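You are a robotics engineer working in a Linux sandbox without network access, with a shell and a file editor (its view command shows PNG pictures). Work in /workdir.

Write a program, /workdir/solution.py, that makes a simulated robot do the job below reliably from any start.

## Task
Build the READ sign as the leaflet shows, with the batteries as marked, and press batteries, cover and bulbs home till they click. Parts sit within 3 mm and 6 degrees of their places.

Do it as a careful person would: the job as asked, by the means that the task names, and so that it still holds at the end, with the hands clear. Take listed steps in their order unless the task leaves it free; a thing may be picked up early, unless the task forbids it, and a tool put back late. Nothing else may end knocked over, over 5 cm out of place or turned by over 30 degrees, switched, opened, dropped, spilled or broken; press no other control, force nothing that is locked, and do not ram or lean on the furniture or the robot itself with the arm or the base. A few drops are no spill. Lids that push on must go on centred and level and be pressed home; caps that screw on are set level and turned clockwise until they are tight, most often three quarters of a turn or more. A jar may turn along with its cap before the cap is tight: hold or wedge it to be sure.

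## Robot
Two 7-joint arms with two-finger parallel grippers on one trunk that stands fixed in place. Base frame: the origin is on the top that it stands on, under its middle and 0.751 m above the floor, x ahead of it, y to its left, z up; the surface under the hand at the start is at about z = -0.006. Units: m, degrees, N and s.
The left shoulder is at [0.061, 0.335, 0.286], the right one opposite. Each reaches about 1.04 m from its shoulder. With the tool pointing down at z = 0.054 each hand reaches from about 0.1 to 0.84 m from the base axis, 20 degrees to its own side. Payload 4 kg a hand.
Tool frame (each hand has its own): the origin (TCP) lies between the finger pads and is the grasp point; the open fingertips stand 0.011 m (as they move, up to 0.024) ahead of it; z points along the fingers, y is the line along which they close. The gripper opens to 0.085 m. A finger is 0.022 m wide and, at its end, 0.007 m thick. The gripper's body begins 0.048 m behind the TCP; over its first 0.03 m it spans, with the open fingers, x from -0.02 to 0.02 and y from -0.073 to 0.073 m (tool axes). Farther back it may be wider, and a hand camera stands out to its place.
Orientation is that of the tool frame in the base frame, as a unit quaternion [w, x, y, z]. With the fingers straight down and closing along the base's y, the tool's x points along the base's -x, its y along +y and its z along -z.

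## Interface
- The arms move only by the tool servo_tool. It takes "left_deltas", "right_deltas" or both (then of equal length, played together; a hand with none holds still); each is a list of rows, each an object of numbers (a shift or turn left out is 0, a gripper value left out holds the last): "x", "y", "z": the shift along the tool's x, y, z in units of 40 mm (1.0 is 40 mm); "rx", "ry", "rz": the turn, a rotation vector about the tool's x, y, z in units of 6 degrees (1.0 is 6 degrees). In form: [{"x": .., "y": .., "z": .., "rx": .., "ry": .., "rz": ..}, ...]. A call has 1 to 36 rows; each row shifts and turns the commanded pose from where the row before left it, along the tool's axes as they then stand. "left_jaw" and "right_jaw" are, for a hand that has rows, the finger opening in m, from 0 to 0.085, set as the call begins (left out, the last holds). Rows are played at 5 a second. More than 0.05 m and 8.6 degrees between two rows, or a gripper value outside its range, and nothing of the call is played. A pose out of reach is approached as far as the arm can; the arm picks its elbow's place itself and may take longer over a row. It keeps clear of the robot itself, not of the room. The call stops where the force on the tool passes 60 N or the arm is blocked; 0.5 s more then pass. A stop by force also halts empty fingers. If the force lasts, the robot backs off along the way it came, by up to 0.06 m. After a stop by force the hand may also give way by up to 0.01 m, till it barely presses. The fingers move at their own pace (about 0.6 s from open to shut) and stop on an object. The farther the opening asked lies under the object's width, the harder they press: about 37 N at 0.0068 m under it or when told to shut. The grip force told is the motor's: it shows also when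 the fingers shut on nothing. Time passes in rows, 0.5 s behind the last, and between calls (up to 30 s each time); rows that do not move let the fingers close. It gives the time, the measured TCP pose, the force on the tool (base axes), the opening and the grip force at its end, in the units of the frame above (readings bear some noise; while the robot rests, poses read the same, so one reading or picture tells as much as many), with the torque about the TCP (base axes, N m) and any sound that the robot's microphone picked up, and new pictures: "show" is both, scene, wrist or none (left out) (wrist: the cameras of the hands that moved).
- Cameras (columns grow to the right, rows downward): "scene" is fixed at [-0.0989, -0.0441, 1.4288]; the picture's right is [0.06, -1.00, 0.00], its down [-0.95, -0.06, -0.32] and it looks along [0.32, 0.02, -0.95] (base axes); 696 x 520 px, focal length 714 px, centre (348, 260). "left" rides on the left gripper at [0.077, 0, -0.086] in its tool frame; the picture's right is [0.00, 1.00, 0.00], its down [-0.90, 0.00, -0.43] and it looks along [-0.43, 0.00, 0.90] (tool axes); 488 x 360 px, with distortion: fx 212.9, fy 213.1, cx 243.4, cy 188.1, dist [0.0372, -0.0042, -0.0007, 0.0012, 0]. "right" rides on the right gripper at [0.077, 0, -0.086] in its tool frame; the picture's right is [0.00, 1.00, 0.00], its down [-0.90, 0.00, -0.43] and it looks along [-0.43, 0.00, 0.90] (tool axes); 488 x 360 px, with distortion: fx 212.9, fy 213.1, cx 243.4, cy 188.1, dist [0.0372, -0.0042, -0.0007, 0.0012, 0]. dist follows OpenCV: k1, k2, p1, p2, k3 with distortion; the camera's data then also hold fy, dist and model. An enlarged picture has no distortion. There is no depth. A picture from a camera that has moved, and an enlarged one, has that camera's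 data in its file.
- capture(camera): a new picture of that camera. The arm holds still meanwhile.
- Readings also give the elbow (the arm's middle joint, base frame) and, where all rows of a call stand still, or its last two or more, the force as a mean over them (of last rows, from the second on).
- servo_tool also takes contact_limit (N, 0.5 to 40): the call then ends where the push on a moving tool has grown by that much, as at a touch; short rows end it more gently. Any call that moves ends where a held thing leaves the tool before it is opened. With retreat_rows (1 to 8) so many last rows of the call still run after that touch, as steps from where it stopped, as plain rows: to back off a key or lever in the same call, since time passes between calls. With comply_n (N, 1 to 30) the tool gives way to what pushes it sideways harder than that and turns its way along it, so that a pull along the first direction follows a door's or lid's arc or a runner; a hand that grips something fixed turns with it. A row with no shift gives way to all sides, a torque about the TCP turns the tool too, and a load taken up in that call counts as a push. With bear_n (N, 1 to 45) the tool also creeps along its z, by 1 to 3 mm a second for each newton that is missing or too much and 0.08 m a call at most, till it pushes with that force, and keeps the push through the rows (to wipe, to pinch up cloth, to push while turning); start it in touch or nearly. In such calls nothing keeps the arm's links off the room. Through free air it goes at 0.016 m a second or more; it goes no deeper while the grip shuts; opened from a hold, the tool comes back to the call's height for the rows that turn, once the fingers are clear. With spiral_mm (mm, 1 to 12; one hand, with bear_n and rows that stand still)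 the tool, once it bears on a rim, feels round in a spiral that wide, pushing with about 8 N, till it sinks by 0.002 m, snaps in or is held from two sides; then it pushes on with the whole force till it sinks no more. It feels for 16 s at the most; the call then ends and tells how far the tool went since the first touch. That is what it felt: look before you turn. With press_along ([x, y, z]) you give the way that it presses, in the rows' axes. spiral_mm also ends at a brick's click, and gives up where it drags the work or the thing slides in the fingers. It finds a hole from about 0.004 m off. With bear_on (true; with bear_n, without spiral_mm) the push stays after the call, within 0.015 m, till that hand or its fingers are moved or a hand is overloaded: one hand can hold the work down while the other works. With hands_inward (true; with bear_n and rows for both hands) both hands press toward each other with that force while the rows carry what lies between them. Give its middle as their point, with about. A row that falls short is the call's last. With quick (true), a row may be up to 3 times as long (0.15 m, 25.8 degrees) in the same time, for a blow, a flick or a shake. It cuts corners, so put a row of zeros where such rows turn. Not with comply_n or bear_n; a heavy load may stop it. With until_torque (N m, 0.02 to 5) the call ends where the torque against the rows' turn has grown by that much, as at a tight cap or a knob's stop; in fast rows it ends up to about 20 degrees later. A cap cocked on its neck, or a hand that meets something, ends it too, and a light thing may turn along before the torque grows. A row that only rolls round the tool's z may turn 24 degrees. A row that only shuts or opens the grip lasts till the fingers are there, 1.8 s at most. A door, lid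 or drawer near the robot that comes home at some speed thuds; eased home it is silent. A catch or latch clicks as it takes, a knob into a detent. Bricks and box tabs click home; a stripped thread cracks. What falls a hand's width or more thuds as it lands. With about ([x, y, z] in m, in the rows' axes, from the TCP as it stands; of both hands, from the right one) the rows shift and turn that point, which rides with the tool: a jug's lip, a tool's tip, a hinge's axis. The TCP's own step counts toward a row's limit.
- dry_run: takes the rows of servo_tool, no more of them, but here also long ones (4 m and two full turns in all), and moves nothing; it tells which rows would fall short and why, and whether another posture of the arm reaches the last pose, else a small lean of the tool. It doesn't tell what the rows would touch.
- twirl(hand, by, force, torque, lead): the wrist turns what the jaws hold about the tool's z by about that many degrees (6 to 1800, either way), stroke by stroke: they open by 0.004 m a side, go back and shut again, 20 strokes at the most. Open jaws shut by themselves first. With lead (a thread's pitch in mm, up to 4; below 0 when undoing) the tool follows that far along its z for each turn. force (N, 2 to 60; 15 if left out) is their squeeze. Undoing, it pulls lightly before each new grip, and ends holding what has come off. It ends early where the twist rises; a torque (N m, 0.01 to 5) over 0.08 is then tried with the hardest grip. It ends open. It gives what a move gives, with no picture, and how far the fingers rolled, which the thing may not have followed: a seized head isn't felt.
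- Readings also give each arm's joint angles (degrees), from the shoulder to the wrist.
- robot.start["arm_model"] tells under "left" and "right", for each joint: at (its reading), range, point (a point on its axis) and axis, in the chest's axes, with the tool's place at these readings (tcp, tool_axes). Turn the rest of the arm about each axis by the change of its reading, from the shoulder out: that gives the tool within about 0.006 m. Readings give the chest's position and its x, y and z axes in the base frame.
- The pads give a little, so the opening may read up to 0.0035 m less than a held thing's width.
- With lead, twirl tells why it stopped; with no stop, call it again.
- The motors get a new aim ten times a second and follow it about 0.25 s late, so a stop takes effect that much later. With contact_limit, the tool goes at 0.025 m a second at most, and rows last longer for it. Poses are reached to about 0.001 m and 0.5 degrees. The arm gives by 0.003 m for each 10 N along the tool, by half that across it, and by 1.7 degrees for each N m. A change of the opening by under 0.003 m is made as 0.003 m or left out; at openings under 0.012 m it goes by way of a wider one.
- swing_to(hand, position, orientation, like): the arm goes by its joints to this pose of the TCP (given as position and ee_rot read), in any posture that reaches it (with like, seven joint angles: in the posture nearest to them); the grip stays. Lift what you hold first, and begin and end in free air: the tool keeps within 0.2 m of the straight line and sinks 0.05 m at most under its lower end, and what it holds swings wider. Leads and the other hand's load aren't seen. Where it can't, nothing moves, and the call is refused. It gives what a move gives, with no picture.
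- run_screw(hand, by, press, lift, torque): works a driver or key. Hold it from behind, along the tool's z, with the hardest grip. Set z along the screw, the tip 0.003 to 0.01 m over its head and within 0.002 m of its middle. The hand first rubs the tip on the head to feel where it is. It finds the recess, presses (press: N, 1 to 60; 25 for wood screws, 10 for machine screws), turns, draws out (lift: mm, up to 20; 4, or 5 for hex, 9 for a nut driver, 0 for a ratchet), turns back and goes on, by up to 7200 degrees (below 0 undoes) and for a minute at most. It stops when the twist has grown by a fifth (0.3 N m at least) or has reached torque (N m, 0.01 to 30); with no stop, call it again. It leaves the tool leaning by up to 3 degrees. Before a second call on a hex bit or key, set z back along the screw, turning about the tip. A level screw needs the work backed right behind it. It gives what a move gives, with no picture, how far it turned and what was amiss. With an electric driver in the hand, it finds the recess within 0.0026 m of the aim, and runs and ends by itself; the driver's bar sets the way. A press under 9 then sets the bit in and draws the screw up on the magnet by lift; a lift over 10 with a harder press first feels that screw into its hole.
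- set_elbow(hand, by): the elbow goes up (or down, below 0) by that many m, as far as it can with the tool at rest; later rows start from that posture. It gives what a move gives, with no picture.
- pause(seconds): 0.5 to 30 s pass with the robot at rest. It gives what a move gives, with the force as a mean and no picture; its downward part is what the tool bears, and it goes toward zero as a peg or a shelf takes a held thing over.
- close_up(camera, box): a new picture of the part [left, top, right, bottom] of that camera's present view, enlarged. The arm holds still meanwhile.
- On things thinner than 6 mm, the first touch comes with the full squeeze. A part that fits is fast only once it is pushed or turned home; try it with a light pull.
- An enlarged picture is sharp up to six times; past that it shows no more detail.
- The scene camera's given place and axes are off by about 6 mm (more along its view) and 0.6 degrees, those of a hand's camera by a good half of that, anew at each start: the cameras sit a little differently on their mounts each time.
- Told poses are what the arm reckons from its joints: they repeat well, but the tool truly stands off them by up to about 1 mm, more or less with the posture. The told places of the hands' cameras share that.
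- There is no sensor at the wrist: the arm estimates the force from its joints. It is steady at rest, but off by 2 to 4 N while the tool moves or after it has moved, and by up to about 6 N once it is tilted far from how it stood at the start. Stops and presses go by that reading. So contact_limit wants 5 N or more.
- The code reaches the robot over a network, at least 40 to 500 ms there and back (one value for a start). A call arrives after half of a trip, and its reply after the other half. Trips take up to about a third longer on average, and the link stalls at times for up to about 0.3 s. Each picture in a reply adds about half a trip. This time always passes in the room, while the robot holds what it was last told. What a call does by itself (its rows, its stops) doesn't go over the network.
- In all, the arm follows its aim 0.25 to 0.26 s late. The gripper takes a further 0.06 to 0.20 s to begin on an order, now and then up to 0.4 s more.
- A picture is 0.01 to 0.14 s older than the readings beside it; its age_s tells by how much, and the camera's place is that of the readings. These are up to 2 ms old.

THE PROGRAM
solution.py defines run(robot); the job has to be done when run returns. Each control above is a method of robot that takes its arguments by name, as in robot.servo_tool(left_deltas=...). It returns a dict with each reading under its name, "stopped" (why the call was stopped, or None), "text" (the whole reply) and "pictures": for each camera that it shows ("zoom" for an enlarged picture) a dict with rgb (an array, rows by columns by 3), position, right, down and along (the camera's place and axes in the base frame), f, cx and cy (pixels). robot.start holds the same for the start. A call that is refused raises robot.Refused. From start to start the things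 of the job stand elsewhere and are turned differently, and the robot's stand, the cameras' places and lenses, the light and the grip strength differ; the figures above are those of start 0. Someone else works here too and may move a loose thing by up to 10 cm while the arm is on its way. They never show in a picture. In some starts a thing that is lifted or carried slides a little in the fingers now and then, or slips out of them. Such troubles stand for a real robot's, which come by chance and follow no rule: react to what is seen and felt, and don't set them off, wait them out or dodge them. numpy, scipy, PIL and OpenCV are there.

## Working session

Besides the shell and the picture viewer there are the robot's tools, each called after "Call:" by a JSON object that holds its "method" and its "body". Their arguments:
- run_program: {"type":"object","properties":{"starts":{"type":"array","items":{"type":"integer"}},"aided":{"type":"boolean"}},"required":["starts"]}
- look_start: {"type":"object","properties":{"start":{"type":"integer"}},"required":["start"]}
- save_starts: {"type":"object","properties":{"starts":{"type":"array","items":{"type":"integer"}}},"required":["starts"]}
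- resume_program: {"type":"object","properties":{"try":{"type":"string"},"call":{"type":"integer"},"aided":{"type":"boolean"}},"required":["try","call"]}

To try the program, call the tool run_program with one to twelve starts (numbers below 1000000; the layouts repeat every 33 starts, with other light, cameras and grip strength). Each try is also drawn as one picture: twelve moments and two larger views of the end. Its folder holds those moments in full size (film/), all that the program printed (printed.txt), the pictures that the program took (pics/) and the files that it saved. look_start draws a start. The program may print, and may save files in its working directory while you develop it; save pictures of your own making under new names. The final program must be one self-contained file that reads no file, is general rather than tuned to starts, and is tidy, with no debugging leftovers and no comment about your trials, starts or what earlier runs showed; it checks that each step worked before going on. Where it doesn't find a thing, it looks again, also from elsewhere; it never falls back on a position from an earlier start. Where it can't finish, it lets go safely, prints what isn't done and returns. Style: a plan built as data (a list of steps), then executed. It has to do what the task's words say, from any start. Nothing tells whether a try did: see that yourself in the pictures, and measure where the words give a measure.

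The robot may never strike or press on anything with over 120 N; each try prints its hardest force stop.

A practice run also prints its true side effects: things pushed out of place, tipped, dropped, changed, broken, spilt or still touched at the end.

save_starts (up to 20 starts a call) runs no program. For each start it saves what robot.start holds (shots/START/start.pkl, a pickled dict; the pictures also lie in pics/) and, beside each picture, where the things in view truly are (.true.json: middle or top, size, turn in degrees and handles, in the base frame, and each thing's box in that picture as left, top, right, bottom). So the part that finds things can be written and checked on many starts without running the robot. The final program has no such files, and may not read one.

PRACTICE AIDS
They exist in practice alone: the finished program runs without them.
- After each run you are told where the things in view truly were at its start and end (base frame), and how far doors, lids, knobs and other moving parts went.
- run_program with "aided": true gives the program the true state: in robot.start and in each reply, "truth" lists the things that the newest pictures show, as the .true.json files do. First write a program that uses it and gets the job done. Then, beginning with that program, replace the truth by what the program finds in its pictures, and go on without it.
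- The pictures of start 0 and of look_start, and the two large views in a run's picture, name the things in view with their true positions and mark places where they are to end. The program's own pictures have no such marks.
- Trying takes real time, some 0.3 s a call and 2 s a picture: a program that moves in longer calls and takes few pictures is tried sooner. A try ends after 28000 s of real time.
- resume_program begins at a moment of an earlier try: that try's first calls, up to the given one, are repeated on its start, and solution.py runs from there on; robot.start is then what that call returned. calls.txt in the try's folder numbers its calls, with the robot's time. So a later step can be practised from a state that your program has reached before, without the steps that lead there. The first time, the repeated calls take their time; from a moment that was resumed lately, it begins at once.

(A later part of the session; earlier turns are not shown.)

```bash
cd /workdir && cat src/90_builder.py src/45_kit.py src/48_plan.py
```

```text
# ---------------------------------------------------------------- doing the job

class Builder:
    """Works through the plan, one seat at a time, and recovers from setbacks."""
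    TOUCH = 7
    HOVER = 0.009  # the height over a seat's rim at which a part is lined up
    TRIES = 16  # for each seat

    def __init__(self, rig):
        self.rig, self.lookout = rig, Lookout(rig)
        self.bench = self.lookout.bench
        self.planner = Planner(rig, self.bench)
        self.carrying = None  # the move of the part in the fingers

    def open_steps(self):
        """The seats that are yet to be filled, step by step."""
        filled = [part.seat for part in self.bench.parts]
        return [seats for step in PLAN if (seats := [seat for seat in step if seat not in filled])]

    def follow_plan(self):
        """Work on the first open step till there is none; tells whether it came to that."""
        tries = {seat: 0 for step in PLAN for seat in step}
        while steps := self.open_steps():
            seat = min(steps[0], key=lambda seat: tries[seat] // 4)
            tries[seat] += 1
            if tries[seat] > self.TRIES:
                return False
            try:
                self.empty_hands()
                self.work_on(seat)
            except Setback as setback:
                print(f"Setback with the {seat.kind.name}: {setback}")
                self.stand_back()
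        return True

    def build(self):
        """Follow the plan, and then check once more on the parts that no click holds."""
        if self.follow_plan():
            for part in self.bench.parts:
                if not part.is_fast:
                    part.seat = None
            self.follow_plan()
        self.finish()

    def work_on(self, seat):
        """Do the next thing toward having a part fast in this seat."""
        bench, kind = self.bench, seat.kind
        self.lookout.search(kind)
        part = self.part_for(seat)
        self.lookout.inspect(part)
        height, clicks = bench.height_in(seat, part), self.rig.clicks
        is_home = height < 0.002 and (not kind.clicks or part.presses >= 2)
        if not is_home:
            if np.isfinite(height) and part.presses < 2:
                self.press(part, seat)
            elif move := self.planner.move_into(part, seat):
                self.pick(move)
                clicks = self.rig.clicks
                self.insert(move)
            else:
                return self.make_way(part, seat)
        if is_home or kind.clicks and self.rig.clicks > clicks:
            part.seat, part.pose = seat, bench.home(seat)

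    def part_for(self, seat):
        """The part that is in a seat already, or else the handiest of its kind that is in none."""
        bench = self.bench
        others = [other for step in PLAN for other in step if other.kind is seat.kind and other is not seat]
        parts = [part for part in bench.parts if part.kind is seat.kind and part.is_loose
                 and all(np.isinf(bench.height_in(other, part)) for other in others)]
        if not parts:
            raise Setback("it is nowhere to be seen")
        return min(parts, key=lambda part: (bench.height_in(seat, part),
                                            gap(part.pose, bench.home(seat))[0] + 0.02 * len(part.tried_grips)))

    def make_way(self, part, seat):
        """Lay a part where it is easier to take, or clear away what hinders it, or drag it into the open."""
        planner = self.planner
        move = planner.move_toward(part, seat, 1) or planner.move_toward(part, seat, 2)
        suspects = [] if move else planner.obstacles(part, seat) + [part]
        for suspect in suspects:
            if suspect is not part:
                self.lookout.inspect(suspect)
            if move := planner.move_aside(suspect):
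                break
        if move:
            self.pick(move)
            self.lay_down(move, [move.goal])
        else:
            self.drag(min(suspects, key=lambda suspect: len(suspect.tried_grips)))

    # Carrying.

    def pick(self, move):
        rig, part, hand, grip = self.rig, move.part, move.hand, move.grip
        _, raised, *_, start = way_out(grip.tool)
        part.tried_grips.append(grip.tool)
        rig.park(OTHER[hand], self.bench.solids())
        rig.hold(hand, jaw=grip.opening)
        rig.go(hand, start, self.bench.solids())
        self.lookout.confirm(hand, part)
        if rig.glide(hand, raised, 0.005, contact_limit=self.TOUCH):
            rig.glide(hand, grip.tool, 0.003, contact_limit=self.TOUCH)
        if gap(rig.tool(hand), grip.tool)[0] > 0.0025:
            raise Setback("the fingers met something on their way down")
        rig.hold(hand, 2, jaw=0)
        if rig.jaw(hand) < grip.width / 2:
            rig.hold(hand, jaw=grip.opening)
            raise Setback("the fingers missed it")
        part.pose, part.is_carried, self.carrying = None, True, move
        rig.load[hand] = moved_balls(inverse(grip.in_part), part.kind.balls)
        for target in (raised, start):
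            rig.glide(hand, target, 0.005)
            self.check_grip()

    def check_grip(self):
        rig, move = self.rig, self.carrying
        if rig.state["stopped"]:
            rig.hold(move.hand, 2)
        if rig.jaw(move.hand) < 0.006:
            move.part.lose(place_of(rig.tool(move.hand) @ inverse(move.grip.in_part)))
            self.carrying, rig.load[move.hand] = None, NO_LOAD
            raise Setback(f"the {move.part.kind.name} slipped out of the fingers")

    def lower(self, move):
        """Lower the held part till it touches; tells how far above its goal it is then."""
        rig, hand, level = self.rig, move.hand, (move.goal @ move.grip.in_part)[2, 3]
        rig.glide(hand, shifted(rig.aim[hand], (level - rig.tool(hand)[2, 3] - 0.002) * Z), 0.0015,
                  contact_limit=self.TOUCH - 1)
        self.check_grip()
        return rig.tool(hand)[2, 3] - level

    def let_go(self, move):
        rig, part, hand = self.rig, move.part, move.hand
        part.pose, part.is_carried, part.presses = rig.tool(hand) @ inverse(move.grip.in_part), False, 0
        self.carrying = None
        rig.release(hand, max(move.grip.width, rig.jaw(hand)) + RELEASE)
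        rig.withdraw(hand, self.bench.solids())

    def lay_down(self, move, goals):
        """Lay the held part at the first of these goals that there is a way to."""
        for goal in goals:
            if self.rig.reach(move.hand, shifted(goal @ move.grip.in_part, ABOVE * Z), self.bench.solids()):
                move.goal = goal
                self.lower(move)
                return self.let_go(move)
        raise Setback(f"no clear way to lay the {move.part.kind.name} down")

    # Fitting.

    def line_up(self, move):
        """Bring the held part to hover right above its seat, by what the cameras see of both."""
        rig, hand, kind = self.rig, move.hand, move.part.kind
        for looks in range(4):
            goal = self.planner.goal_for(move, *self.planner.seat_goals(move.seat), 0.4 * kind.engaged)
            if goal is None:
                raise Setback("it does not go into its seat the way that it is held")
            move.goal = goal
            hover = shifted(goal @ move.grip.in_part, (kind.entry + self.HOVER) * Z)
            distance, angle = gap(rig.tool(hand), hover)
            if distance > 0.015 or angle > 15:
                rig.withdraw(hand, self.bench.solids())
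                rig.go(hand, shifted(goal @ move.grip.in_part, ABOVE * Z), self.bench.solids())
            rig.glide(hand, hover, 0.003, contact_limit=2 * self.TOUCH)
            self.check_grip()
            if looks and distance < 0.004 and angle < 4:
                return
            self.lookout.locate_held(move)
            rig.load[hand] = moved_balls(inverse(move.grip.in_part), kind.balls)
        raise Setback("it does not keep still in the fingers")

    def insert(self, move):
        rig, hand, kind, clicks = self.rig, move.hand, move.part.kind, self.rig.clicks
        for attempt in range(3):
            self.line_up(move)
            height = self.lower(move)
            if height > kind.engaged and attempt:
                before = rig.tool(hand)[2, 3]
                rig.bear(hand, 6, 2, spiral_mm=2)
                height += rig.tool(hand)[2, 3] - before
            if height < kind.engaged or rig.clicks > clicks:
                break
        else:
            raise Setback("it does not find its way into the seat")
        if rig.clicks == clicks:
            rig.press_home(hand, (14, 24, 33, 33) if kind.clicks else (8,))
        self.let_go(move)

    def touch(self, hand, tool):
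        """Set the shut fingertips down on something."""
        self.rig.park(OTHER[hand], self.bench.solids())
        self.rig.hold(hand, jaw=0)
        self.rig.go(hand, shifted(tool, ABOVE * Z), self.bench.solids())
        self.rig.glide(hand, shifted(tool, -0.002 * Z), 0.002, contact_limit=self.TOUCH - 1)

    def lift_off(self, hand):
        """Rise from what was pressed; part of the first move only takes the push off."""
        above = shifted(self.rig.tool(hand), ABOVE * Z)
        if not self.rig.glide(hand, above, 0.008):
            self.rig.glide(hand, above, 0.008)

    def press(self, part, seat):
        """Press a part home with the fingertips, harder and harder till it clicks."""
        rig, clicks = self.rig, self.rig.clicks
        part.pose = self.bench.home(seat)
        hand, tool = self.planner.press(part)
        self.touch(hand, tool)
        rig.press_home(hand, (20, 33, 45, 45, 45) if part.kind.clicks else (15,))
        if part.kind.clicks and rig.clicks == clicks:
            rig.glide(hand, shifted(rig.tool(hand), -0.018 * Z), 0.001)
        part.presses += 1
        self.lift_off(hand)

    def drag(self, part):
        hand, tool, shift = self.planner.drag(part)
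        part.tried_grips.append(tool)
        self.touch(hand, tool)
        self.rig.bear(hand, 5, 12, shift)
        part.pose = shifted(part.pose, shift / 2)
        self.lift_off(hand)

    # Getting out of trouble.

    def empty_hands(self):
        """Lay down what is still in the fingers."""
        if move := self.carrying:
            self.rig.hold(move.hand, 2)
            self.check_grip()
            self.lay_down(move, self.planner.places_to_leave(move))

    def stand_back(self):
        """Bring both hands out into the open, and the empty ones out of the way."""
        for hand in HANDS + HANDS[:1]:
            with suppress(Setback):
                self.rig.withdraw(hand, self.bench.solids())
                if not len(self.rig.load[hand]):
                    self.rig.park(hand, self.bench.solids())

    def finish(self):
        """Let go of everything, if need be right below the hand, and stand back."""
        with suppress(Setback):
            self.empty_hands()
        if move := self.carrying:
            with suppress(Setback):
                self.lower(move)
                self.let_go(move)
        self.stand_back()


def run(robot):
    try:
        builder = Builder(Rig(robot))
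    except Setback as setback:
        print(f"Nothing is done: {setback}")
        return
    builder.build()
    missing = [seat.kind.name for step in builder.open_steps() for seat in step]
    print("Not done: " + ", ".join(missing) if missing else "The sign is built.")
# ---------------------------------------------------------------- the kit and its workbench
# All in the sign's frame: origin on the mat under the middle of the sign's base,
# x toward its back, y toward the first letter.

DECK = 0.028  # height of the base's top
TABLE = -0.007
MAT_LOW, MAT_HIGH = np.array([-0.095, -0.43]), np.array([0.205, 0.43])
SOCKETS = [np.array([-0.052, y, DECK]) for y in np.linspace(0.14, -0.14, 8)]
SLOTS = [np.array([0, y, DECK]) for y in np.linspace(0.12, -0.12, 4)]
CRADLES = [np.array([0.05, y, DECK]) for y in (0.032, -0.032)]
LABELS = [np.array([0.024, y, DECK + 0.0004]) for y in (0.033, -0.031)]
SLOT_HALF, LABEL_HALF = np.array([0.0094, 0.0324, 0]), np.array([0.0073, 0.0248, 0])
DECK_MARKS = ([Piece(circle(0.0091) + socket, "dark") for socket in SOCKETS]
              + [Piece.box(slot - SLOT_HALF, slot + SLOT_HALF, "dark") for slot in SLOTS]
              + [Piece.box(label - LABEL_HALF, label + LABEL_HALF, "dark") for label in LABELS])
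DECK_CORNERS = combinations([-0.075, 0.075], [-0.17, 0.17], [DECK + 0.002]).T
DECK_WHITE = np.array([1, 1, 0.965])
WHITE_SPOTS = np.vstack([combinations([-0.068, -0.028], np.linspace(-0.15, 0.15, 16), [DECK]).T, *SLOTS])

SIGN_COLOURS = ([Piece(circle(0.009) + socket, "yellow") for socket in SOCKETS]
                + [Piece.box(label - LABEL_HALF, label + LABEL_HALF, "green") for label in LABELS])
BASE = Solid.box([-0.075, -0.17, -0.01], [0.075, 0.17, DECK])
CRADLE_WALLS = [Solid.box([0.0398, low, 0.02], [0.0602, high, 0.039])
                for low, high in ((-0.0605, -0.047), (-0.017, 0.017), (0.047, 0.0605))]
SWITCH = Solid.box([0.043, -0.137, 0.02], [0.065, -0.101, 0.039])
SIGN_SOLIDS = [BASE, *CRADLE_WALLS, SWITCH]

FLOORS = [Solid.box([-0.6, -1, -0.1], [0.8, 1, TABLE]), Solid.box([*MAT_LOW, -0.05], [*MAT_HIGH, 0])]
BULB_RACK = Solid.box([-0.055, 0.206, -0.01], [0.065, 0.4, 0.012])
BATTERY_RESTS = [Solid.box([0.128, y - 0.003, -0.01], [0.15, y + 0.003, 0.011]) for y in (0.027, 0.063, 0.112, 0.148)]
LETTER_STANDS = [Solid.box([x - 0.013, y - 0.036, -0.01], [x + 0.013, y + 0.036, 0.008])
                 for x in (-0.02, 0.085) for y in (-0.245, -0.345)]
SHELF = [Solid.box([0.235, -0.468, 0.107], [0.6, 0.468, 0.215]),
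         Solid.box([0.231, -0.468, -0.01], [0.6, -0.442, 0.2]), Solid.box([0.231, 0.442, -0.01], [0.6, 0.468, 0.2]),
         Solid.box([0, -0.35, 0], [0.2, 0.35, 0.32]).within(pose([0.24, 0, 0.21], turn(Y, 25)))]
SHIRT = Solid.box([-0.074, 0.48, -0.1], [0.105, 0.7, 0.092], 0.055)
SLEEVE = Solid.box([0.06, 0.48, -0.05], [0.155, 0.585, 0.03], 0.02)
FURNITURE = [*FLOORS, BULB_RACK, *BATTERY_RESTS, *LETTER_STANDS, *SHELF, SHIRT, SLEEVE]
WORK_AREA = Solid.box([-0.36, -0.75, -0.01], [0.36, 0.7, 0.11])


# ---------------------------------------------------------------- the plan

@dataclass(eq=False)
class Seat:
    """Where a part of this kind belongs, in the sign's frame."""
    kind: Kind
    pose: np.ndarray


def battery_seats():
    """The labels have both plus poles toward the last letter."""
    return [Seat(BATTERY, pose(cradle + 0.007 * Z, turn(X, 90))) for cradle in CRADLES]


def letter_seats(letters):
    return [Seat(LETTERS[letter], pose(slot + 0.035 * Z, turn(Z, -90) @ turn(X, 90)))
            for letter, slot in zip("READ", SLOTS) if letter in letters]


def bulb_seats(*colours):
    return [Seat(BULBS[colour], pose(socket + 0.014 * Z))
            for colour, socket in zip(np.repeat(list(BULBS), 2), SOCKETS) if colour in colours]


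# The leaflet's steps; within a step the order is free.
PLAN = [battery_seats(),
        [Seat(COVER, pose([0.05, 0, DECK + 0.01]))],
        letter_seats("RE"),
        letter_seats("AD"),
        bulb_seats("pink", "yellow"),
        bulb_seats("teal", "purple")]
```

```bash
cd /workdir && ls runs | tail -30; cat dev/lay.py dev/fallen.py; cat src/70_bench.py
```

```text
040_start151
040_start152
040_start153
040_start154
040_start155
040_start158
040_start159
040_start160
040_start164
040_start171
040_start176
040_start180
041_start1
041_start12
041_start152
041_start24
041_start30
041_start7
042_start200
042_start210
042_start211
042_start212
042_start214
042_start216
042_start218
042_start222
042_start223
042_start227
042_start228
042_start229
exec(open('/workdir/dev/load.py').read())
FR=pickle.load(open('/workdir/dev/frames.pkl','rb'))
NAMES={'rechargeable battery':'battery','battery cover':'cover','pink letter':'letter R','yellow letter':'letter E','teal letter':'letter A','purple letter':'letter D'}
def dense(kind):
    return np.vstack([np.vstack([p.points,(p.points+np.roll(p.points,len(p.points)//2,0))/2]) for p in kind.pieces]+[kind.balls[:,:3]])
def depth(b,p):
    P=apply(p.pose,dense(p.kind)); return clearance(np.c_[P,0*P[:,0]],b.solids(p)+b.stand,0.01)
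def layout(k,rng,jit=0):
    rig=rig_of(k); F=FR[k%33]; F=pose(F[:3],turn(Z,F[3])); b=Bench(F,rig.stand()); b.parts=[]
    for t in A[k%33]:
        kind=KINDS.get(NAMES.get(t['name'],t['name']))
        if not kind: continue
        p=Part(kind); b.parts.append(p); best=None
        for i in range(60):
            j=jit*(i<50)*kind.clicks
            c=np.array(t['centre'])+rng.normal(0,1,3)*[j,j,0]; yaw=t['yaw']+rng.normal()*j*1500
            if kind is BATTERY: T=pose(c,turn(Z,yaw)@turn(Y,90))
            elif kind is COVER: T=pose(c,turn(Z,yaw-90)@turn(Y,t['tilt'] if t['tilt']>45 else 0))
            elif 'bulb' in kind.name: T=pose(c,turn(Z,rng.uniform(0,360))@turn(Y,t['tilt'] if not j else 75))@pose(.007*Z)
            else: T=pose(c,turn(Z,yaw)@turn(X,90))
            if j:
                P=apply(inverse(F)@T,dense(kind)); T=shifted(T,-(P[:,2]-np.where(np.all((P[:,:2]>MAT_LOW)&(P[:,:2]<MAT_HIGH),1),0,TABLE)).min()*Z)
            p.pose=b.settled(kind,T); d=depth(b,p)
            if best is None or d>best[0]: best=(d,p.pose)
            if d>-0.0008 or not j and 'bulb' not in kind.name: break
        p.pose=best[1]
    return rig,b
def show(m): return '%s%d/%d c%.0f'%(m.hand[0],lean_of(m.grip.tool),lean_of(m.goal@m.grip.in_part),m.cost)
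def where(b,p): T=inverse(b.frame)@p.pose; return '%s@%s h%d'%(p.kind.name,np.int32(place_of(T)*1e3),heading(T[:3,1 if p.kind is COVER else 2]))
if __name__=='__main__':
  jit=float(sys.argv[1])
  for k in eval(sys.argv[2]):
    rig,b=layout(k,np.random.default_rng(k),jit); pl=Planner(rig,b); out=[]; t0=time.time()
    for seat in SEATS:
        ps=[p for p in b.parts if p.kind is seat.kind and not p.seat]
        if not ps: continue
        p=min(ps,key=lambda p:gap(p.pose,b.home(seat))[0]); txt=where(b,p); hard=False
        for i in range(5):
            m=pl.move_into(p,seat) or pl.move_toward(p,seat,1) or pl.move_toward(p,seat,2) or next(filter(None,map(pl.move_aside,pl.obstacles(p,seat)+[p])),None); q,direct=m and m.part,m and m.seat
            if m is None:
                hard=True
                try: h,T,s=pl.drag(p)
                except Setback as e: txt+=' NONE '+str(e); break
                txt+=' DRAG%d,%d'%(lean_of(T),heading(s)); p.pose=shifted(p.pose,s/(1+p.kind.is_round)); continue
            txt+=' %s%s'%('' if direct else 'stage:' if q is p else 'OTHER '+where(b,q),show(m)); hard|=m.cost>22 or q is not p or i>1
            if direct: break
            q.pose=b.settled(q.kind,m.goal)
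        else: txt+=' LOOP'
        if hard: out.append(txt)
        p.seat=seat; p.pose=b.home(seat)
    print(k,'%.0fs'%(time.time()-t0),' | '.join(out),flush=True)
__name__='x'
exec(open('dev/lay.py').read())
def where2(b,p): T=inverse(b.frame)@p.pose; return '%s@%s up%s h%d'%(p.kind.name,np.int32(place_of(T)*1e3),np.int32(np.round(T[2,:3])),heading(T[:3,0]))
def scene(k,name):
    rng=np.random.default_rng(k); rig,b=layout(k,rng); pl=Planner(rig,b)
    for s in SEATS:
        p=next((p for p in b.parts if p.kind is s.kind and not p.seat),None)
        if s.kind.name==name: break
        if p: p.seat,p.pose=s,b.home(s)
    if p is None: p=Part(s.kind); b.parts.append(p)
    while True:
        rests=[r for r,_ in p.kind.rests]; rest=rests[rng.choice([1,1,1,2,2,2,3,4,5])] if 'letter' in name else rests[0 if 'bulb' in name else rng.integers(len(rests))]
        if name=='letter A' and abs(rest[2,0])>.5: rest=rest@turn(Z,15*np.sign(rest[2,0]))
        T=pose([rng.uniform(-.17,.19),rng.uniform(-.42,.12),0],turn(Z,rng.uniform(0,360))@rest); P=apply(T,dense(p.kind))
        on=np.all(np.abs(T[:2,3])<[.07,.165])
        ground=DECK if on else np.where(np.all((P[:,:2]>MAT_LOW)&(P[:,:2]<MAT_HIGH),1),0,TABLE)
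        T=shifted(T,-(P[:,2]-ground).min()*Z)
        for dz in (0,.008):
            p.pose=b.settled(p.kind,b.frame@shifted(T,dz*Z))
            if depth(b,p)>-.0008: return rig,b,pl,p,s
if len(sys.argv)>2:
  for name in sys.argv[1].split(','):
   for k in eval(sys.argv[2]):
    rig,b,pl,p,seat=scene(k,name if len(name)>1 else 'letter '+name); txt=where2(b,p); t0=time.time()
    for i in range(7):
        m=pl.move_into(p,seat) or pl.move_toward(p,seat,1) or pl.move_toward(p,seat,2) or next(filter(None,map(pl.move_aside,pl.obstacles(p,seat)+[p])),None); q,direct=m and m.part,m and m.seat
        if m is None:
            try: h,T,s=pl.drag(p)
            except Setback as e: txt+=' NONE '+str(e); break
            txt+=' DRAG%d'%heading(s); p.tried_grips.append(T); p.pose=shifted(p.pose,s/(1+p.kind.is_round)); continue
        txt+=' %s%s'%('' if direct else 'stage%s:'%np.int32(np.round(m.goal[2,:3])) if q is p else 'OTHER '+where(b,q),show(m))
        if direct: break
        q.tried_grips.append(m.grip.tool); q.pose=b.settled(q.kind,m.goal)
    else: txt+=' LOOP'
    print(k,'%.0fs'%(time.time()-t0),txt,flush=True)
# ---------------------------------------------------------------- what is known of the bench

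@dataclass(eq=False)
class Part:
    kind: Kind
    pose: np.ndarray = None  # None while it is carried or its place is unknown
    seat: Seat = None
    is_carried: bool = False
    last_place: np.ndarray = None  # where to look for it first while it is lost
    tried_grips: list = field(default_factory=list)
    alarms: int = 0  # how often it seemed from afar to be gone
    misses: int = 0  # how often a close look did not find it
    presses: int = 0  # how often it was pressed hard since it was last let go

    @property
    def is_lost(self):
        return self.pose is None and not self.is_carried

    @property
    def is_newly_lost(self):
        return self.is_lost and self.last_place is not None

    @property
    def is_loose(self):
        return self.pose is not None and self.seat is None

    @property
    def is_fast(self):
        return self.seat is not None and self.kind.clicks

    def lose(self, place):
        self.pose, self.seat, self.is_carried, self.last_place = None, None, False, place


class Bench:
    """The furniture, the sign and the parts, as last seen."""
    POOR, FAIR, GOOD = 0.3, 0.5, 0.85

    def __init__(self, sign, stand):
        self.frame, self.sign, self.stand = sign, sign, stand
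        self.parts = sorted((Part(seat.kind) for step in PLAN for seat in step), key=lambda part: -part.kind.radius)

    def home(self, seat):
        return self.sign @ seat.pose

    def height_in(self, seat, part):
        """How far a part has yet to go down in a seat; infinite if it is not in it."""
        home = self.home(seat)
        offset = place_of(part.pose) - place_of(home)
        is_in = (norm(offset[:2]) < 0.003 and -0.0025 < offset[2] < part.kind.engaged
                 and gap(part.kind.nearest_alike(part.pose, home), home)[1] < part.kind.askew)
        return offset[2] if is_in else np.inf

    def move_sign(self, sign):
        self.sign = sign
        for part in self.parts:
            if part.seat:
                part.pose = self.home(part.seat)

    def placed(self, without=None):
        return [part for part in self.parts if part.pose is not None and part is not without]

    def solids(self, without=None):
        return ([solid.within(self.frame) for solid in FURNITURE] + [solid.within(self.sign) for solid in SIGN_SOLIDS]
                + self.part_solids(without))

    def part_solids(self, without=None):
        return [solid.within(part.pose) for part in self.placed(without) for solid in part.kind.solids]

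    def loose_near(self, balls, distance, without):
        """The loose parts within a distance of these balls."""
        return [part for part in self.placed(without) if part.is_loose
                and clearance(balls, [solid.within(part.pose) for solid in part.kind.solids]) < distance]

    def is_free(self, points, without):
        """Whether the middle of a part can be at a point."""
        bulk = ([solid.within(self.frame) for solid in [*FLOORS, BULB_RACK, *SHELF, SHIRT]]
                + [BASE.within(self.sign)] + [solid.grown(-0.005) for solid in self.stand] + self.part_solids(without))
        return ((WORK_AREA.within(self.frame).distance(points) < 0)
                & np.all([solid.distance(points) > 0.002 for solid in bulk], 0))

    def may_be_shirt(self, kind, frame):
        """Whether a fold of the shirt could pass for a part there."""
        shirt = [solid.within(self.frame) for solid in (SHIRT, SLEEVE)]
        return "purple" in kind.colours and clearance(moved_balls(frame, kind.balls), shirt) < 0.01

    def settled(self, kind, frame):
        """A measured pose, made level where it nearly is, and lifted out of the ground."""
        axes = axes_of(frame)
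        upward = max(np.vstack([axes.T, -axes.T]), key=lambda axis: axis[2])
        if norm(upward - Z) * norm(np.cross(kind.points @ axes.T, unit(np.cross(upward, Z)))).max() < 0.002:
            axes = shortest_turn(upward, Z) @ axes
        if kind.is_round:
            axes = turn(Z, heading(axes[:, 2])) @ turn(Y, angle_between(axes[:, 2], Z))
        points = apply(inverse(self.frame) @ pose(place_of(frame), axes), kind.points)
        sunk = max(-floor.distance(points).min() for floor in FLOORS)
        return pose(place_of(frame) + np.clip(sunk, 0, 0.002) * Z, axes)

    def patches(self, part, views, centre):
        """Patches from up to three places, from the views that show most of the part's colours here."""
        screens, chosen = self.solids(part), {}
        patches = {view: Patch(view, part.kind, centre, screens) for view in views if view.shows(view.project(centre))}
        for view in sorted(patches, key=lambda view: -patches[view].coloured.sum() * patches[view].share_seen ** 2):
            if all(gap(view.camera, other.camera)[0] > 0.03 for other in chosen):
                chosen[view] = patches[view]
        return list(chosen.values())[:3]

    def candidates(self, part, views, centre):
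        """Poses of a part near a place, with their matches: as it last lay, as it can rest, or any other way."""
        kind, patches = part.kind, self.patches(part, views, centre)
        area = sum(patch.coloured.sum() for patch in patches)
        if len(patches) < 2 or area < 1500:
            return []
        found = search_poses(patches, centre, resting_orientations(kind))
        if part.pose is not None:
            found.append(climb(patches, part.pose, (0.1, 0.05, 0.025)))
        frame, score = max(found, key=lambda pair: pair[1])
        if score > 0.4 and (score < self.GOOD or kind.is_round):
            found += search_poses(patches, place_of(frame), all_orientations(kind))
        if kind in LETTERS.values() and area > 4000 and max(score for _, score in found) < 0.75:
            found += self.poses_off_centre(part, views, patches)
        return distinct(kind, [(frame, score) for frame, score in found
                               if score > self.FAIR and self.is_free(place_of(frame), part)], 4, 15)

    def poses_off_centre(self, part, views, patches):
        """More poses with their matches, farther off: a letter on its face shows its colour mostly at the foot."""
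        kind = part.kind
        places = patches[0].centre + kind.radius * combinations(*[np.linspace(-0.8, 0.8, 17)] * 3).T
        places = np.vstack([patches[0].centre, places[self.is_free(places, part)]])
        orientations = np.vstack([resting_orientations(kind), all_orientations(kind)])
        starts = distinct(kind, best_places(patches, places, orientations[orientations[:, 2, 2] < 0.2]), 8, 25)
        return [climb(self.patches(part, views, place_of(frame)) or patches, frame, (0.1, 0.05, 0.025))
                for frame, _ in starts]

    def cover_starts(self, frames):
        """Poses to try for the cover: its silhouette hardly tells which way up it is, and shadows widen it."""
        level = pose(np.r_[place_of(frames[0])[:2], self.frame[2, 3] + 0.01], turn(Z, heading(frames[0][:3, 1]) - 90))
        return ([frame @ pose(axes=turn(Y, roll)) for frame in frames for roll in range(0, 360, 30)]
                + [level @ pose([x, y, 0], turn(Y, roll))
                   for x, y, roll in itertools.product(*[[-0.007, 0, 0.007]] * 2, range(0, 360, 90))])

    def measure(self, part, views):
        """Take a part's exact pose from close views of where it last was; tells whether they show it."""
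        areas = [Patch(view, part.kind, place_of(part.pose), []).coloured.sum() for view in views]
        views = [view for view, area in zip(views, areas) if area >= 0.1 * sorted(areas)[-2]]
        found = self.candidates(part, views, place_of(part.pose))
        starts = [frame for frame, score in found if score > found[0][1] - 0.08] + [part.pose]
        if part.kind is COVER:
            starts = self.cover_starts([starts[0], part.pose])
        screens, patches = self.solids(part), self.patches(part, views, place_of(part.pose))

        def merit(fit):
            if part.kind is COVER:
                return fit.support - 40 * sum(seems_flipped(view, fit.pose, screens) for view in views)
            return fit.support + sum(patch.bare_wood(fit.pose) for patch in patches) / 40

        fits = [fit_part(views, part.kind, frame, screens) for frame in starts]
        best = max((fit_part(views, part.kind, frame, screens)
                    for frame, _ in distinct(part.kind, [(fit.pose, merit(fit)) for fit in fits], 3, 3)), key=merit)
        is_glossy = part.kind in LETTERS.values()  # seen at a slant, its faces lose their colour
        if best.share < (0.38 if is_glossy else 0.55):
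            return False
        part.pose = self.settled(part.kind, best.pose)
        return True

    def review(self, views):
        """Count those parts as lost that these views should show and don't."""
        for part in self.parts:
            if part.pose is not None and not part.is_fast and part.alarms < 3:
                centre = place_of(part.pose)
                near = [view for view in views if norm(place_of(view.camera) - centre) < view.focus / 650]
                patches = [patch for patch in self.patches(part, near, centre)
                           if min(patch.share_seen, patch.share_shown(part.pose)) > 0.6]
                if patches and match(patches, part.pose) < self.POOR:
                    part.lose(centre)
                    part.alarms += 1

    def discover(self, views):
        """Look for the lost parts in these views."""
        for part in self.parts:
            if not part.is_lost:
                continue
            known = [(SIGN_COLOURS, self.sign)] + [(other.kind.pieces, other.pose) for other in self.placed()]
            tried, found, best = [], None, 0
            for crossing in crossings(views, part.kind, known):
                above = crossing + np.linspace(ORIGIN, 0.5 * part.kind.radius * Z, 4)
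                centre = above[self.is_free(above, part).argmax()]
                if (best < self.GOOD and self.is_free(centre, part)
                        and all(norm(centre - other) > 0.4 * part.kind.radius for other in tried)):
                    tried.append(centre)
                    for frame, score in self.candidates(part, views, centre):
                        score -= 0.35 * self.may_be_shirt(part.kind, frame)
                        if score > best:
                            found, best = frame, score
            part.pose = found

    def track_sign(self, views):
        """Follow the sign's base, which is loose; tells whether these views show it about where it was."""
        from_base = inverse(np.array([view.camera for view in views]))
        change, hits, wanted = fit_outlines(
            [(view, DECK_MARKS, self.part_solids() + view.screens) for view in views],
            lambda x: shifted(from_base @ slid(self.sign, x), x[3:].reshape(-1, 3)),
            np.array(SLIDE_SPREAD + CAMERA_SPREAD * len(views)), (0.006, 0.003, 0.0015, 0.001))
        if hits.sum() < max(0.6 * wanted.sum(), 60):
            return False
        self.move_sign(slid(self.sign, change))
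        return True
```

```bash
cd /workdir && ls runs/042_start228 runs/042_start228/film; cat runs/042_start228/printed.txt; ls runs/042_start228/pics | wc -l; tail -5 runs/042_start228/calls.txt | cut -c1-200; ls runs/042_start211/film; ls runs/042_start211/pics | tail -8
```

```text
runs/042_start228:
calls.txt
film
film.png
pics
printed.txt
solution.py

runs/042_start228/film:
00_0s.png
01_26s.png
02_70s.png
03_94s.png
04_157s.png
05_220s.png
06_305s.png
07_438s.png
08_545s.png
09_734s.png
10_1055s.png
11_1163s.png
Setback with the cover: the cover or something near it has moved
Setback with the cover: no room to press the cover
Setback with the cover: no room to press the cover
Setback with the cover: no room to press the cover
Setback with the cover: no room to press the cover
Setback with the cover: no room to press the cover
Setback with the cover: no room to press the cover
Setback with the cover: no room to press the cover
Setback with the cover: no room to press the cover
Setback with the cover: no room to press the cover
Setback with the cover: no room to press the cover
Setback with the cover: no room to press the cover
Setback with the cover: no room to press the cover
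Setback with the cover: no room to press the cover
Not done: cover, letter R, letter E, letter A, letter D, pink bulb, pink bulb, yellow bulb, yellow bulb, teal bulb, teal bulb, purple bulb, purple bulb
342
384 1137.0 s swing_to
385 1137.2 s close_up
386 1137.3 s close_up
387 1161.3 s swing_to
388 1163.4 s swing_to
00_0s.png
01_62s.png
02_100s.png
03_205s.png
04_333s.png
05_472s.png
06_743s.png
07_969s.png
08_1201s.png
09_1482s.png
10_1741s.png
11_2070s.png
901_zoom.json
901_zoom.png
902_zoom.json
902_zoom.png
904_zoom.json
904_zoom.png
905_zoom.json
905_zoom.png
```

```bash
cd /workdir && cat src/50_rig.py
```

```text
# ---------------------------------------------------------------- moving and looking

SWIVELS = np.array([0.0, -18, 18, -36, 36, -55, 55])
SIGHT_LINE = turn(Y, -8) @ Z  # in the tool frame; the fingers are not in its way
PARKED = {"left": pose([0.27, 0.56, 0.3], turn(Z, -30) @ DOWN),
          "right": pose([0.27, -0.56, 0.3], turn(Z, 30) @ DOWN)}
MARGINS = (0.018, 0.01, 0.005)
NO_LOAD = np.zeros((0, 4))
LOADED_TURN = 135  # how far a hand that holds something may turn in one swing
SIDEWAYS_GIVE = 0.0005  # how far an arm gives for each newton


class Setback(Exception):
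    """A step did not work out this time."""


class Roadmap:
    """Ways between two postures of an arm, by stops beside the straight line and farther off."""
    START, GOAL = 0, 1
    DETOURS = combinations([0, -0.055, -0.12, 0.07], [0], [0, 0.035, 0.075, 0.12, 0.19]).T
    CHANCE = np.random.default_rng(0)

    def __init__(self, arm, start, goal, body, solids, margin, most_turn):
        self.arm, self.body, self.solids, self.margin = arm, body, solids, margin
        direct = np.linspace(start, goal, 5)
        tools = arm.forward(direct)[2]
        line = pose(np.linspace(*place_of(tools[[0, -1]]), len(direct)), axes_of(tools))
        stops, reached = arm.follow(np.repeat(direct[:, None], len(self.DETOURS), 1),
                                    shifted(line[:, None], self.DETOURS), 8)
        scatter = self.CHANCE.normal([0, -8, 0, -15, 0, 5, 0], [30, 15, 10, 18, 25, 25, 25], (len(direct), 40, 7))
        stops = np.vstack([direct[1:-1], stops[reached], *(direct[:, None] + scatter)])
        wrist_bend = np.max(stops[:, [WRIST]] * np.sign([start[WRIST], goal[WRIST]]), 1)
        stops = stops[(wrist_bend > 3) & (arm.slack(stops).min(1) > 3) & (self.room(stops)[0] > margin)]
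        self.stops = np.vstack([start, goal, stops])
        _, axes, self.tools = arm.forward(self.stops)
        places, legs = place_of(self.tools), self.stops - self.stops[:, None]
        self.lengths = 20 + np.abs(legs).max(-1) + norm((places - places[:, None]) * [60, 60, 400])
        turns = norm(legs @ axes)
        self.lengths[np.maximum(turns, turns.T) > most_turn] = np.inf
        self.passed = set()

    def room(self, joints):
        points, _, tools = self.arm.forward(joints)
        return np.minimum(clearance(moved_balls(tools, self.body), self.solids + self.arm.foot(), 0.04),
                          clearance(self.arm.link_balls(points), self.solids, 0.04)), place_of(tools)

    def passable(self, a, b):
        """Whether the robot takes a leg as it is and keeps the margin there.

        The margin widens in the middle of a long leg and narrows toward the two ends of the way.
        """
        if (a, b) not in self.passed:
            first, last = self.stops[[a, b]]
            room, track = self.room(np.linspace(first, last, int(np.abs(last - first).max() / 2) + 8))
            gone, left = norm(track - track[0]), norm(track - track[-1])
            needed = self.margin * (1 + ramp(np.minimum(gone, left), 0.02, 0.2))
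            if a == self.START:
                needed = np.minimum(needed, room[0] - 0.002 + 0.15 * gone)
            if b == self.GOAL:
                needed = np.minimum(needed, max(room[-1] - 0.002, 0.002) + 0.15 * left)
            bulge = norm(track[:, None] - np.linspace(track[0], track[-1], 20)).min(1).max()
            sag = track[[0, -1], 2].min() - track[:, 2].min()
            if np.any(room < needed) or bulge > 0.17 or sag > 0.04:
                self.block(a, b)
                return False
            self.passed.add((a, b))
        return True

    def block(self, a, b):
        """Rule a leg out, and trust its two stops a little less."""
        self.lengths[a, b] = np.inf
        self.lengths[:, [a, b]] += 6

    def next_stop(self, here):
        """The next stop on a short clear way to the goal; None if no such way turns up."""
        for _ in range(400 * self.passable(self.GOAL, self.GOAL)):
            _, onward = dijkstra(self.lengths.T, indices=self.GOAL, return_predecessors=True)
            way = [here]
            while onward[way[-1]] >= 0:
                way.append(onward[way[-1]])
            if way[-1] != self.GOAL:
                break
            if all(self.passable(a, b) for a, b in zip(way, way[1:])):
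                return way[1]
        return None


class Rig:
    """The robot's controls, in terms of poses in the base frame."""

    def __init__(self, robot):
        self.robot, self.state = robot, robot.start
        chest = pose(self.state["chest position"], rotation(rotation_vector(np.array(self.state["chest axes"]).T)))
        self.arms = {hand: Arm(self.state["arm_model"][hand], chest) for hand in HANDS}
        self.aim = {hand: self.tool(hand) for hand in HANDS}
        self.lens = {hand: self.state["pictures"][hand] for hand in HANDS}
        self.mount = {hand: inverse(self.tool(hand)) @ self.told_camera(self.lens[hand]) for hand in HANDS}
        self.mount_error = {hand: pose() for hand in HANDS}
        self.tint = {hand: np.ones(3) for hand in HANDS}
        self.load = {hand: NO_LOAD for hand in HANDS}
        self.trail = {hand: [] for hand in HANDS}  # the poses and postures that it has swung from
        self.clicks = 0

    def take_in(self, reply):
        self.state = reply
        self.clicks += any(sound in str(reply.get("heard")) for sound in ("snap", "click"))

    def tool(self, hand):
        axes = Rotation.from_quat(self.state[f"{hand}_ee_rot"], scalar_first=True).as_matrix()
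        return pose(self.state[f"{hand}_position"], axes)

    def joints(self, hand):
        return np.array(self.state[f"{hand}_joint angles"])

    def jaw(self, hand):
        return self.state[f"{hand}_width"]

    def force(self, hand):
        return np.array(self.state[f"{hand}_ft_force"])

    def body(self, hand):
        return np.vstack([hand_balls(self.jaw(hand)), self.load[hand]])

    def gripper(self, hand):
        return [solid.within(self.tool(hand)) for solid in gripper_solids(self.jaw(hand))]

    def limb(self, hand):
        return self.arms[hand].solids(self.joints(hand)) + self.gripper(hand)

    def stand(self):
        return CAMERA_MAST + self.arms["left"].foot() + self.arms["right"].foot()

    def berth(self):
        return [solid.grown(0.0065) for solid in CAMERA_MAST] + self.arms["left"].berth() + self.arms["right"].berth()

    # Short, straight moves.

    def servo(self, hand, rows, jaw=None, **options):
        if jaw is not None:
            options[f"{hand}_jaw"] = float(np.clip(jaw, 0, WIDEST_JAW))
        try:
            self.take_in(self.robot.servo_tool(**{f"{hand}_deltas": rows}, **options))
        except self.robot.Refused as refusal:
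            raise Setback(f"a move was refused: {refusal}") from refusal
        if self.state["stopped"] or "bear_n" in options:
            self.aim[hand] = self.tool(hand)

    def glide(self, hand, target, step=0.02, **options):
        """Go straight to a pose; tells whether nothing stopped the hand."""
        change = inverse(self.aim[hand]) @ target
        shift, twist = place_of(change), rotation_vector(axes_of(change))
        count = int(np.clip(np.ceil(max(norm(shift) / step, norm(twist) / 5)), 1, 36))
        rows = [dict(zip(("x", "y", "z", "rx", "ry", "rz"),
                         np.r_[shift @ rotation(twist * i / count) / 0.04 / count, twist / 6 / count].tolist()))
                for i in range(count)]
        self.servo(hand, rows, **options)
        distance, angle = gap(self.tool(hand), target)
        arrived = not self.state["stopped"] and distance < 0.004 and angle < 3
        self.aim[hand] = target if arrived else self.tool(hand)
        return arrived

    def hold(self, hand, rows=1, jaw=None):
        self.servo(hand, [{"x": 0.0}] * rows, jaw)

    def release(self, hand, jaw):
        """Open the fingers and give up what lingers of a push, so that the next move starts from here."""
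        self.load[hand] = NO_LOAD
        self.hold(hand, 2, jaw)
        self.servo(hand, [{"x": 0.0}], comply_n=20)
        self.aim[hand] = self.tool(hand)

    def bear(self, hand, force, rows, shift=ORIGIN, **options):
        """Push straight down, however the hand leans, and meanwhile go by a shift."""
        axes = axes_of(self.aim[hand])
        row = dict(zip("xyz", (shift @ axes / 0.04 / rows).tolist()))
        self.servo(hand, [row] * rows, bear_n=force, press_along=(-Z @ axes).tolist(), **options)

    def press_home(self, hand, forces):
        """Push with one force after the other till something clicks, and ease the sideways push in between."""
        clicks, idle = self.clicks, self.force(hand)
        for force in forces:
            if self.clicks == clicks:
                self.bear(hand, force, 6, SIDEWAYS_GIVE * np.clip(self.force(hand) - idle, -8, 8) * [1, 1, 0])

    # Long moves, by the joints.

    def best_postures(self, hand, targets, solids, near=None):
        """For each target the best joint angles and their cost, which is infinite out of reach."""
        arm = self.arms[hand]
        joints, reached = arm.postures(targets, SWIVELS)
        if len(self.load[hand]) and self.joints(hand)[WRIST] < 0:  # a loaded wrist stays bent the way it is
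            joints[..., 4:] = arm.bent_back(joints[..., 4:])
        slack = arm.slack(joints) / [15, 10, 15, 3, 15, 6, 10]
        room = clearance(arm.link_balls(arm.forward(joints)[0]),
                         solids + CAMERA_MAST + [BEHIND_MAST] + self.arms[OTHER[hand]].foot())
        cost = ((SWIVELS / 45) ** 2 + np.sum(ramp(slack, 3, 1) ** 2, -1) + ramp(room, 0.06, 0.02)
                + 4 * ramp(np.abs(joints[..., 0]), 90, 150) + 2 * ramp(joints[..., ELBOW], 100, 20) ** 2
                + 3 * ramp(np.abs(joints[..., WRIST]), 25, 5) ** 2)
        if near is not None:
            cost += np.abs(joints - near).max(-1) / 150
        cost[~reached | (slack.min(-1) < 1) | (room < 0.02) | (joints[..., ELBOW] < 20)] = np.inf
        return joints[np.arange(len(targets)), cost.argmin(1)], cost.min(1)

    def swing(self, hand, target, joints):
        origin = self.tool(hand), self.joints(hand)
        self.take_in(self.robot.swing_to(
            hand=hand, position=place_of(target).tolist(), like=joints.tolist(),
            orientation=Rotation.from_matrix(axes_of(target)).as_quat(scalar_first=True).tolist()))
        self.trail[hand].append(origin)
        arrived = not self.state["stopped"] and gap(self.tool(hand), target)[0] < 0.006
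        self.aim[hand] = target if arrived else self.tool(hand)
        if not arrived:
            raise Setback(f"the {hand} arm stopped on its way: {self.state['stopped']}")

    def travel(self, hand, target, joints, solids, margins=MARGINS):
        """Go round everything to a pose, with the first of the margins that leaves a way; tells whether one did."""
        other = OTHER[hand]
        around = (solids + CAMERA_MAST + self.arms[other].foot()
                  + [solid.grown(0.012) for solid in self.limb(other)])
        most_turn, refusals = LOADED_TURN if len(self.load[hand]) else np.inf, 0
        for margin in margins:
            roadmap = Roadmap(self.arms[hand], self.joints(hand), joints, self.body(hand), around, margin, most_turn)
            here = roadmap.START
            while (stop := roadmap.next_stop(here)) is not None:
                try:
                    self.swing(hand, target if stop == roadmap.GOAL else roadmap.tools[stop], roadmap.stops[stop])
                    here = stop
                except self.robot.Refused:
                    roadmap.block(here, stop)
                    refusals += 1
                if here == roadmap.GOAL or refusals == 10:
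                    return here == roadmap.GOAL
        return False

    def reach(self, hand, target, solids):
        """Go round everything to a pose, in the best posture; tells whether there was a way."""
        joints, cost = self.best_postures(hand, target[None], solids, self.joints(hand))
        return np.isfinite(cost[0]) and self.travel(hand, target, joints[0], solids)

    def go(self, hand, target, solids):
        if not self.reach(hand, target, solids):
            raise Setback(f"no clear way for the {hand} arm")

    def withdraw(self, hand, solids):
        """Back out of close quarters, along the straight line that has most room."""
        tool = self.aim[hand]
        ways = unit(np.vstack([Z, Z - tool[:3, 2], -tool[:3, 2], Z + circle(0.5, 8)]))
        lines = shifted(tool, ways[:, None] * np.arange(0, 0.101, 0.005)[:, None])
        room = clearance(moved_balls(lines, self.body(hand)), solids + self.stand() + self.limb(OTHER[hand]), 0.02)
        shrinking = np.maximum.accumulate(np.maximum.accumulate(room, 1) - room, 1)
        merit = room - 10 * shrinking - 0.05 * norm(place_of(lines) - place_of(tool))
        merit[3:] -= 0.004
        target = lines[np.unravel_index(merit.argmax(), merit.shape)]
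        if gap(tool, target)[0] > 0.001:
            self.glide(hand, target, 0.008, contact_limit=30)

    def park(self, hand, solids):
        """Go out of the way; out of a tight corner, back as the hand came."""
        if gap(self.tool(hand), PARKED[hand])[0] > 0.01:
            for tool, joints in self.trail[hand][:-9:-1]:
                if self.reach(hand, PARKED[hand], solids):
                    return
                self.travel(hand, tool, joints, solids)
            self.go(hand, PARKED[hand], solids)

    # The hands' cameras.

    @staticmethod
    def told_camera(picture):
        axes = np.array([picture["right"], picture["down"], picture["along"]]).T
        return pose(picture["position"], rotation(rotation_vector(axes)))

    def eye(self, hand):
        return place_of(self.tool(hand) @ self.mount[hand])

    def lens_pixels(self, hand, tools, points):
        local = apply(inverse(tools @ self.mount[hand] @ self.mount_error[hand]), points)
        lens = self.lens[hand]
        return lens["f"] * local[..., :2] / np.maximum(local[..., 2:], 1e-3) + [lens["cx"], lens["cy"]]

    def picture(self, hand, points):
        """An enlarged picture that takes in the points."""
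        whole = np.array(self.lens[hand]["rgb"].shape[1::-1])
        pixels = self.lens_pixels(hand, self.tool(hand), points).clip(0, whole)
        half = whole / 2 * np.clip((np.ptp(pixels, axis=0) / whole).max(), 1 / 6, 0.98)
        middle = np.clip((pixels.min(0) + pixels.max(0)) / 2, half, whole - half)
        shot = self.robot.close_up(camera=hand, box=np.r_[middle - half, middle + half].tolist())["pictures"]["zoom"]
        return View(hand, np.float32(shot["rgb"] / 255 / self.tint[hand]), shot["f"],
                    np.array([shot["cx"], shot["cy"]]) - 0.5, self.told_camera(shot) @ self.mount_error[hand],
                    self.gripper(hand) + self.limb(OTHER[hand]) + self.stand())

    def in_frame(self, hand, tools, points):
        """Which points would show in the upper part of the picture, where the fingers hide nothing."""
        height, width = self.lens[hand]["rgb"].shape[:2]
        pixels = self.lens_pixels(hand, tools, points)
        return np.all((pixels > 0) & (pixels < [width, 0.58 * height]), -1)

    def viewpoints(self, hand, points, eyes, cost, solids):
        """Tool poses and postures that put the camera at one of the eyes, the best first."""
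        rolls = turn(SIGHT_LINE, np.arange(0, 360, 30))
        axes = shortest_turn(DOWN @ SIGHT_LINE, points.mean(0) - eyes)[:, None] @ DOWN @ rolls
        tools = pose(eyes[:, None] - axes @ place_of(self.mount[hand]), axes).reshape(-1, 4, 4)
        cost = np.repeat(cost, len(rolls)) + 6 * (1 - self.in_frame(hand, tools, points).mean(1))
        order = np.argsort(cost, kind="stable")
        for batch in np.split(order, range(360, len(order), 360)):
            batch = batch[clearance(moved_balls(tools[batch], self.body(hand)), solids + self.stand(), 0.04) > 0.032]
            if len(batch):
                joints, strain = self.best_postures(hand, tools[batch], solids, self.joints(hand))
                total = cost[batch] + strain
                for i in np.argsort(total)[:min(9, np.isfinite(total).sum()):4]:
                    yield tools[batch[i]], joints[i]

    def look_from(self, hand, points, eyes, cost, solids):
        """Bring the camera to the best of the eyes that it can get to, facing the points; tells whether it did."""
        other = OTHER[hand]
        is_busy = len(self.load[other]) > 0
        for tool, joints in itertools.islice(self.viewpoints(hand, points, eyes, cost,
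                                                             solids + is_busy * self.limb(other)), 9):
            if self.travel(hand, tool, joints, solids, MARGINS[:1]):
                return True
            if not is_busy:
                self.park(other, solids)
            if self.travel(hand, tool, joints, solids, MARGINS[is_busy:2]):
                return True
        return False

    def look(self, hand, points, toward, distance, solids, unlike=()):
        """Bring the camera to see the points from about this direction and distance, and from none of those."""
        eyes = eyes_round(points.mean(0), [distance, 1.35 * distance])
        offsets = eyes - points.mean(0)
        seen = in_sight(eyes[:, None], points, solids + self.stand()).mean(1)
        cost = (angle_between(offsets, toward) / 15) ** 2 + 5 * (norm(offsets) / distance - 1) + 8 * (1 - seen)
        for direction in unlike:
            cost += 25 * ramp(angle_between(offsets, direction), 45, 10) ** 2
        return self.look_from(hand, points, eyes, cost, solids)


def eyes_round(point, distances):
    """Places on domes over a point."""
    directions = [turn(Z, np.arange(count) * 360 / count) @ turn(Y, lean) @ Z
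                  for lean, count in ((0, 1), (13, 6), (26, 12), (39, 16), (52, 20), (65, 24))]
    return point + np.vstack([distance * np.vstack(directions) for distance in distances])
```

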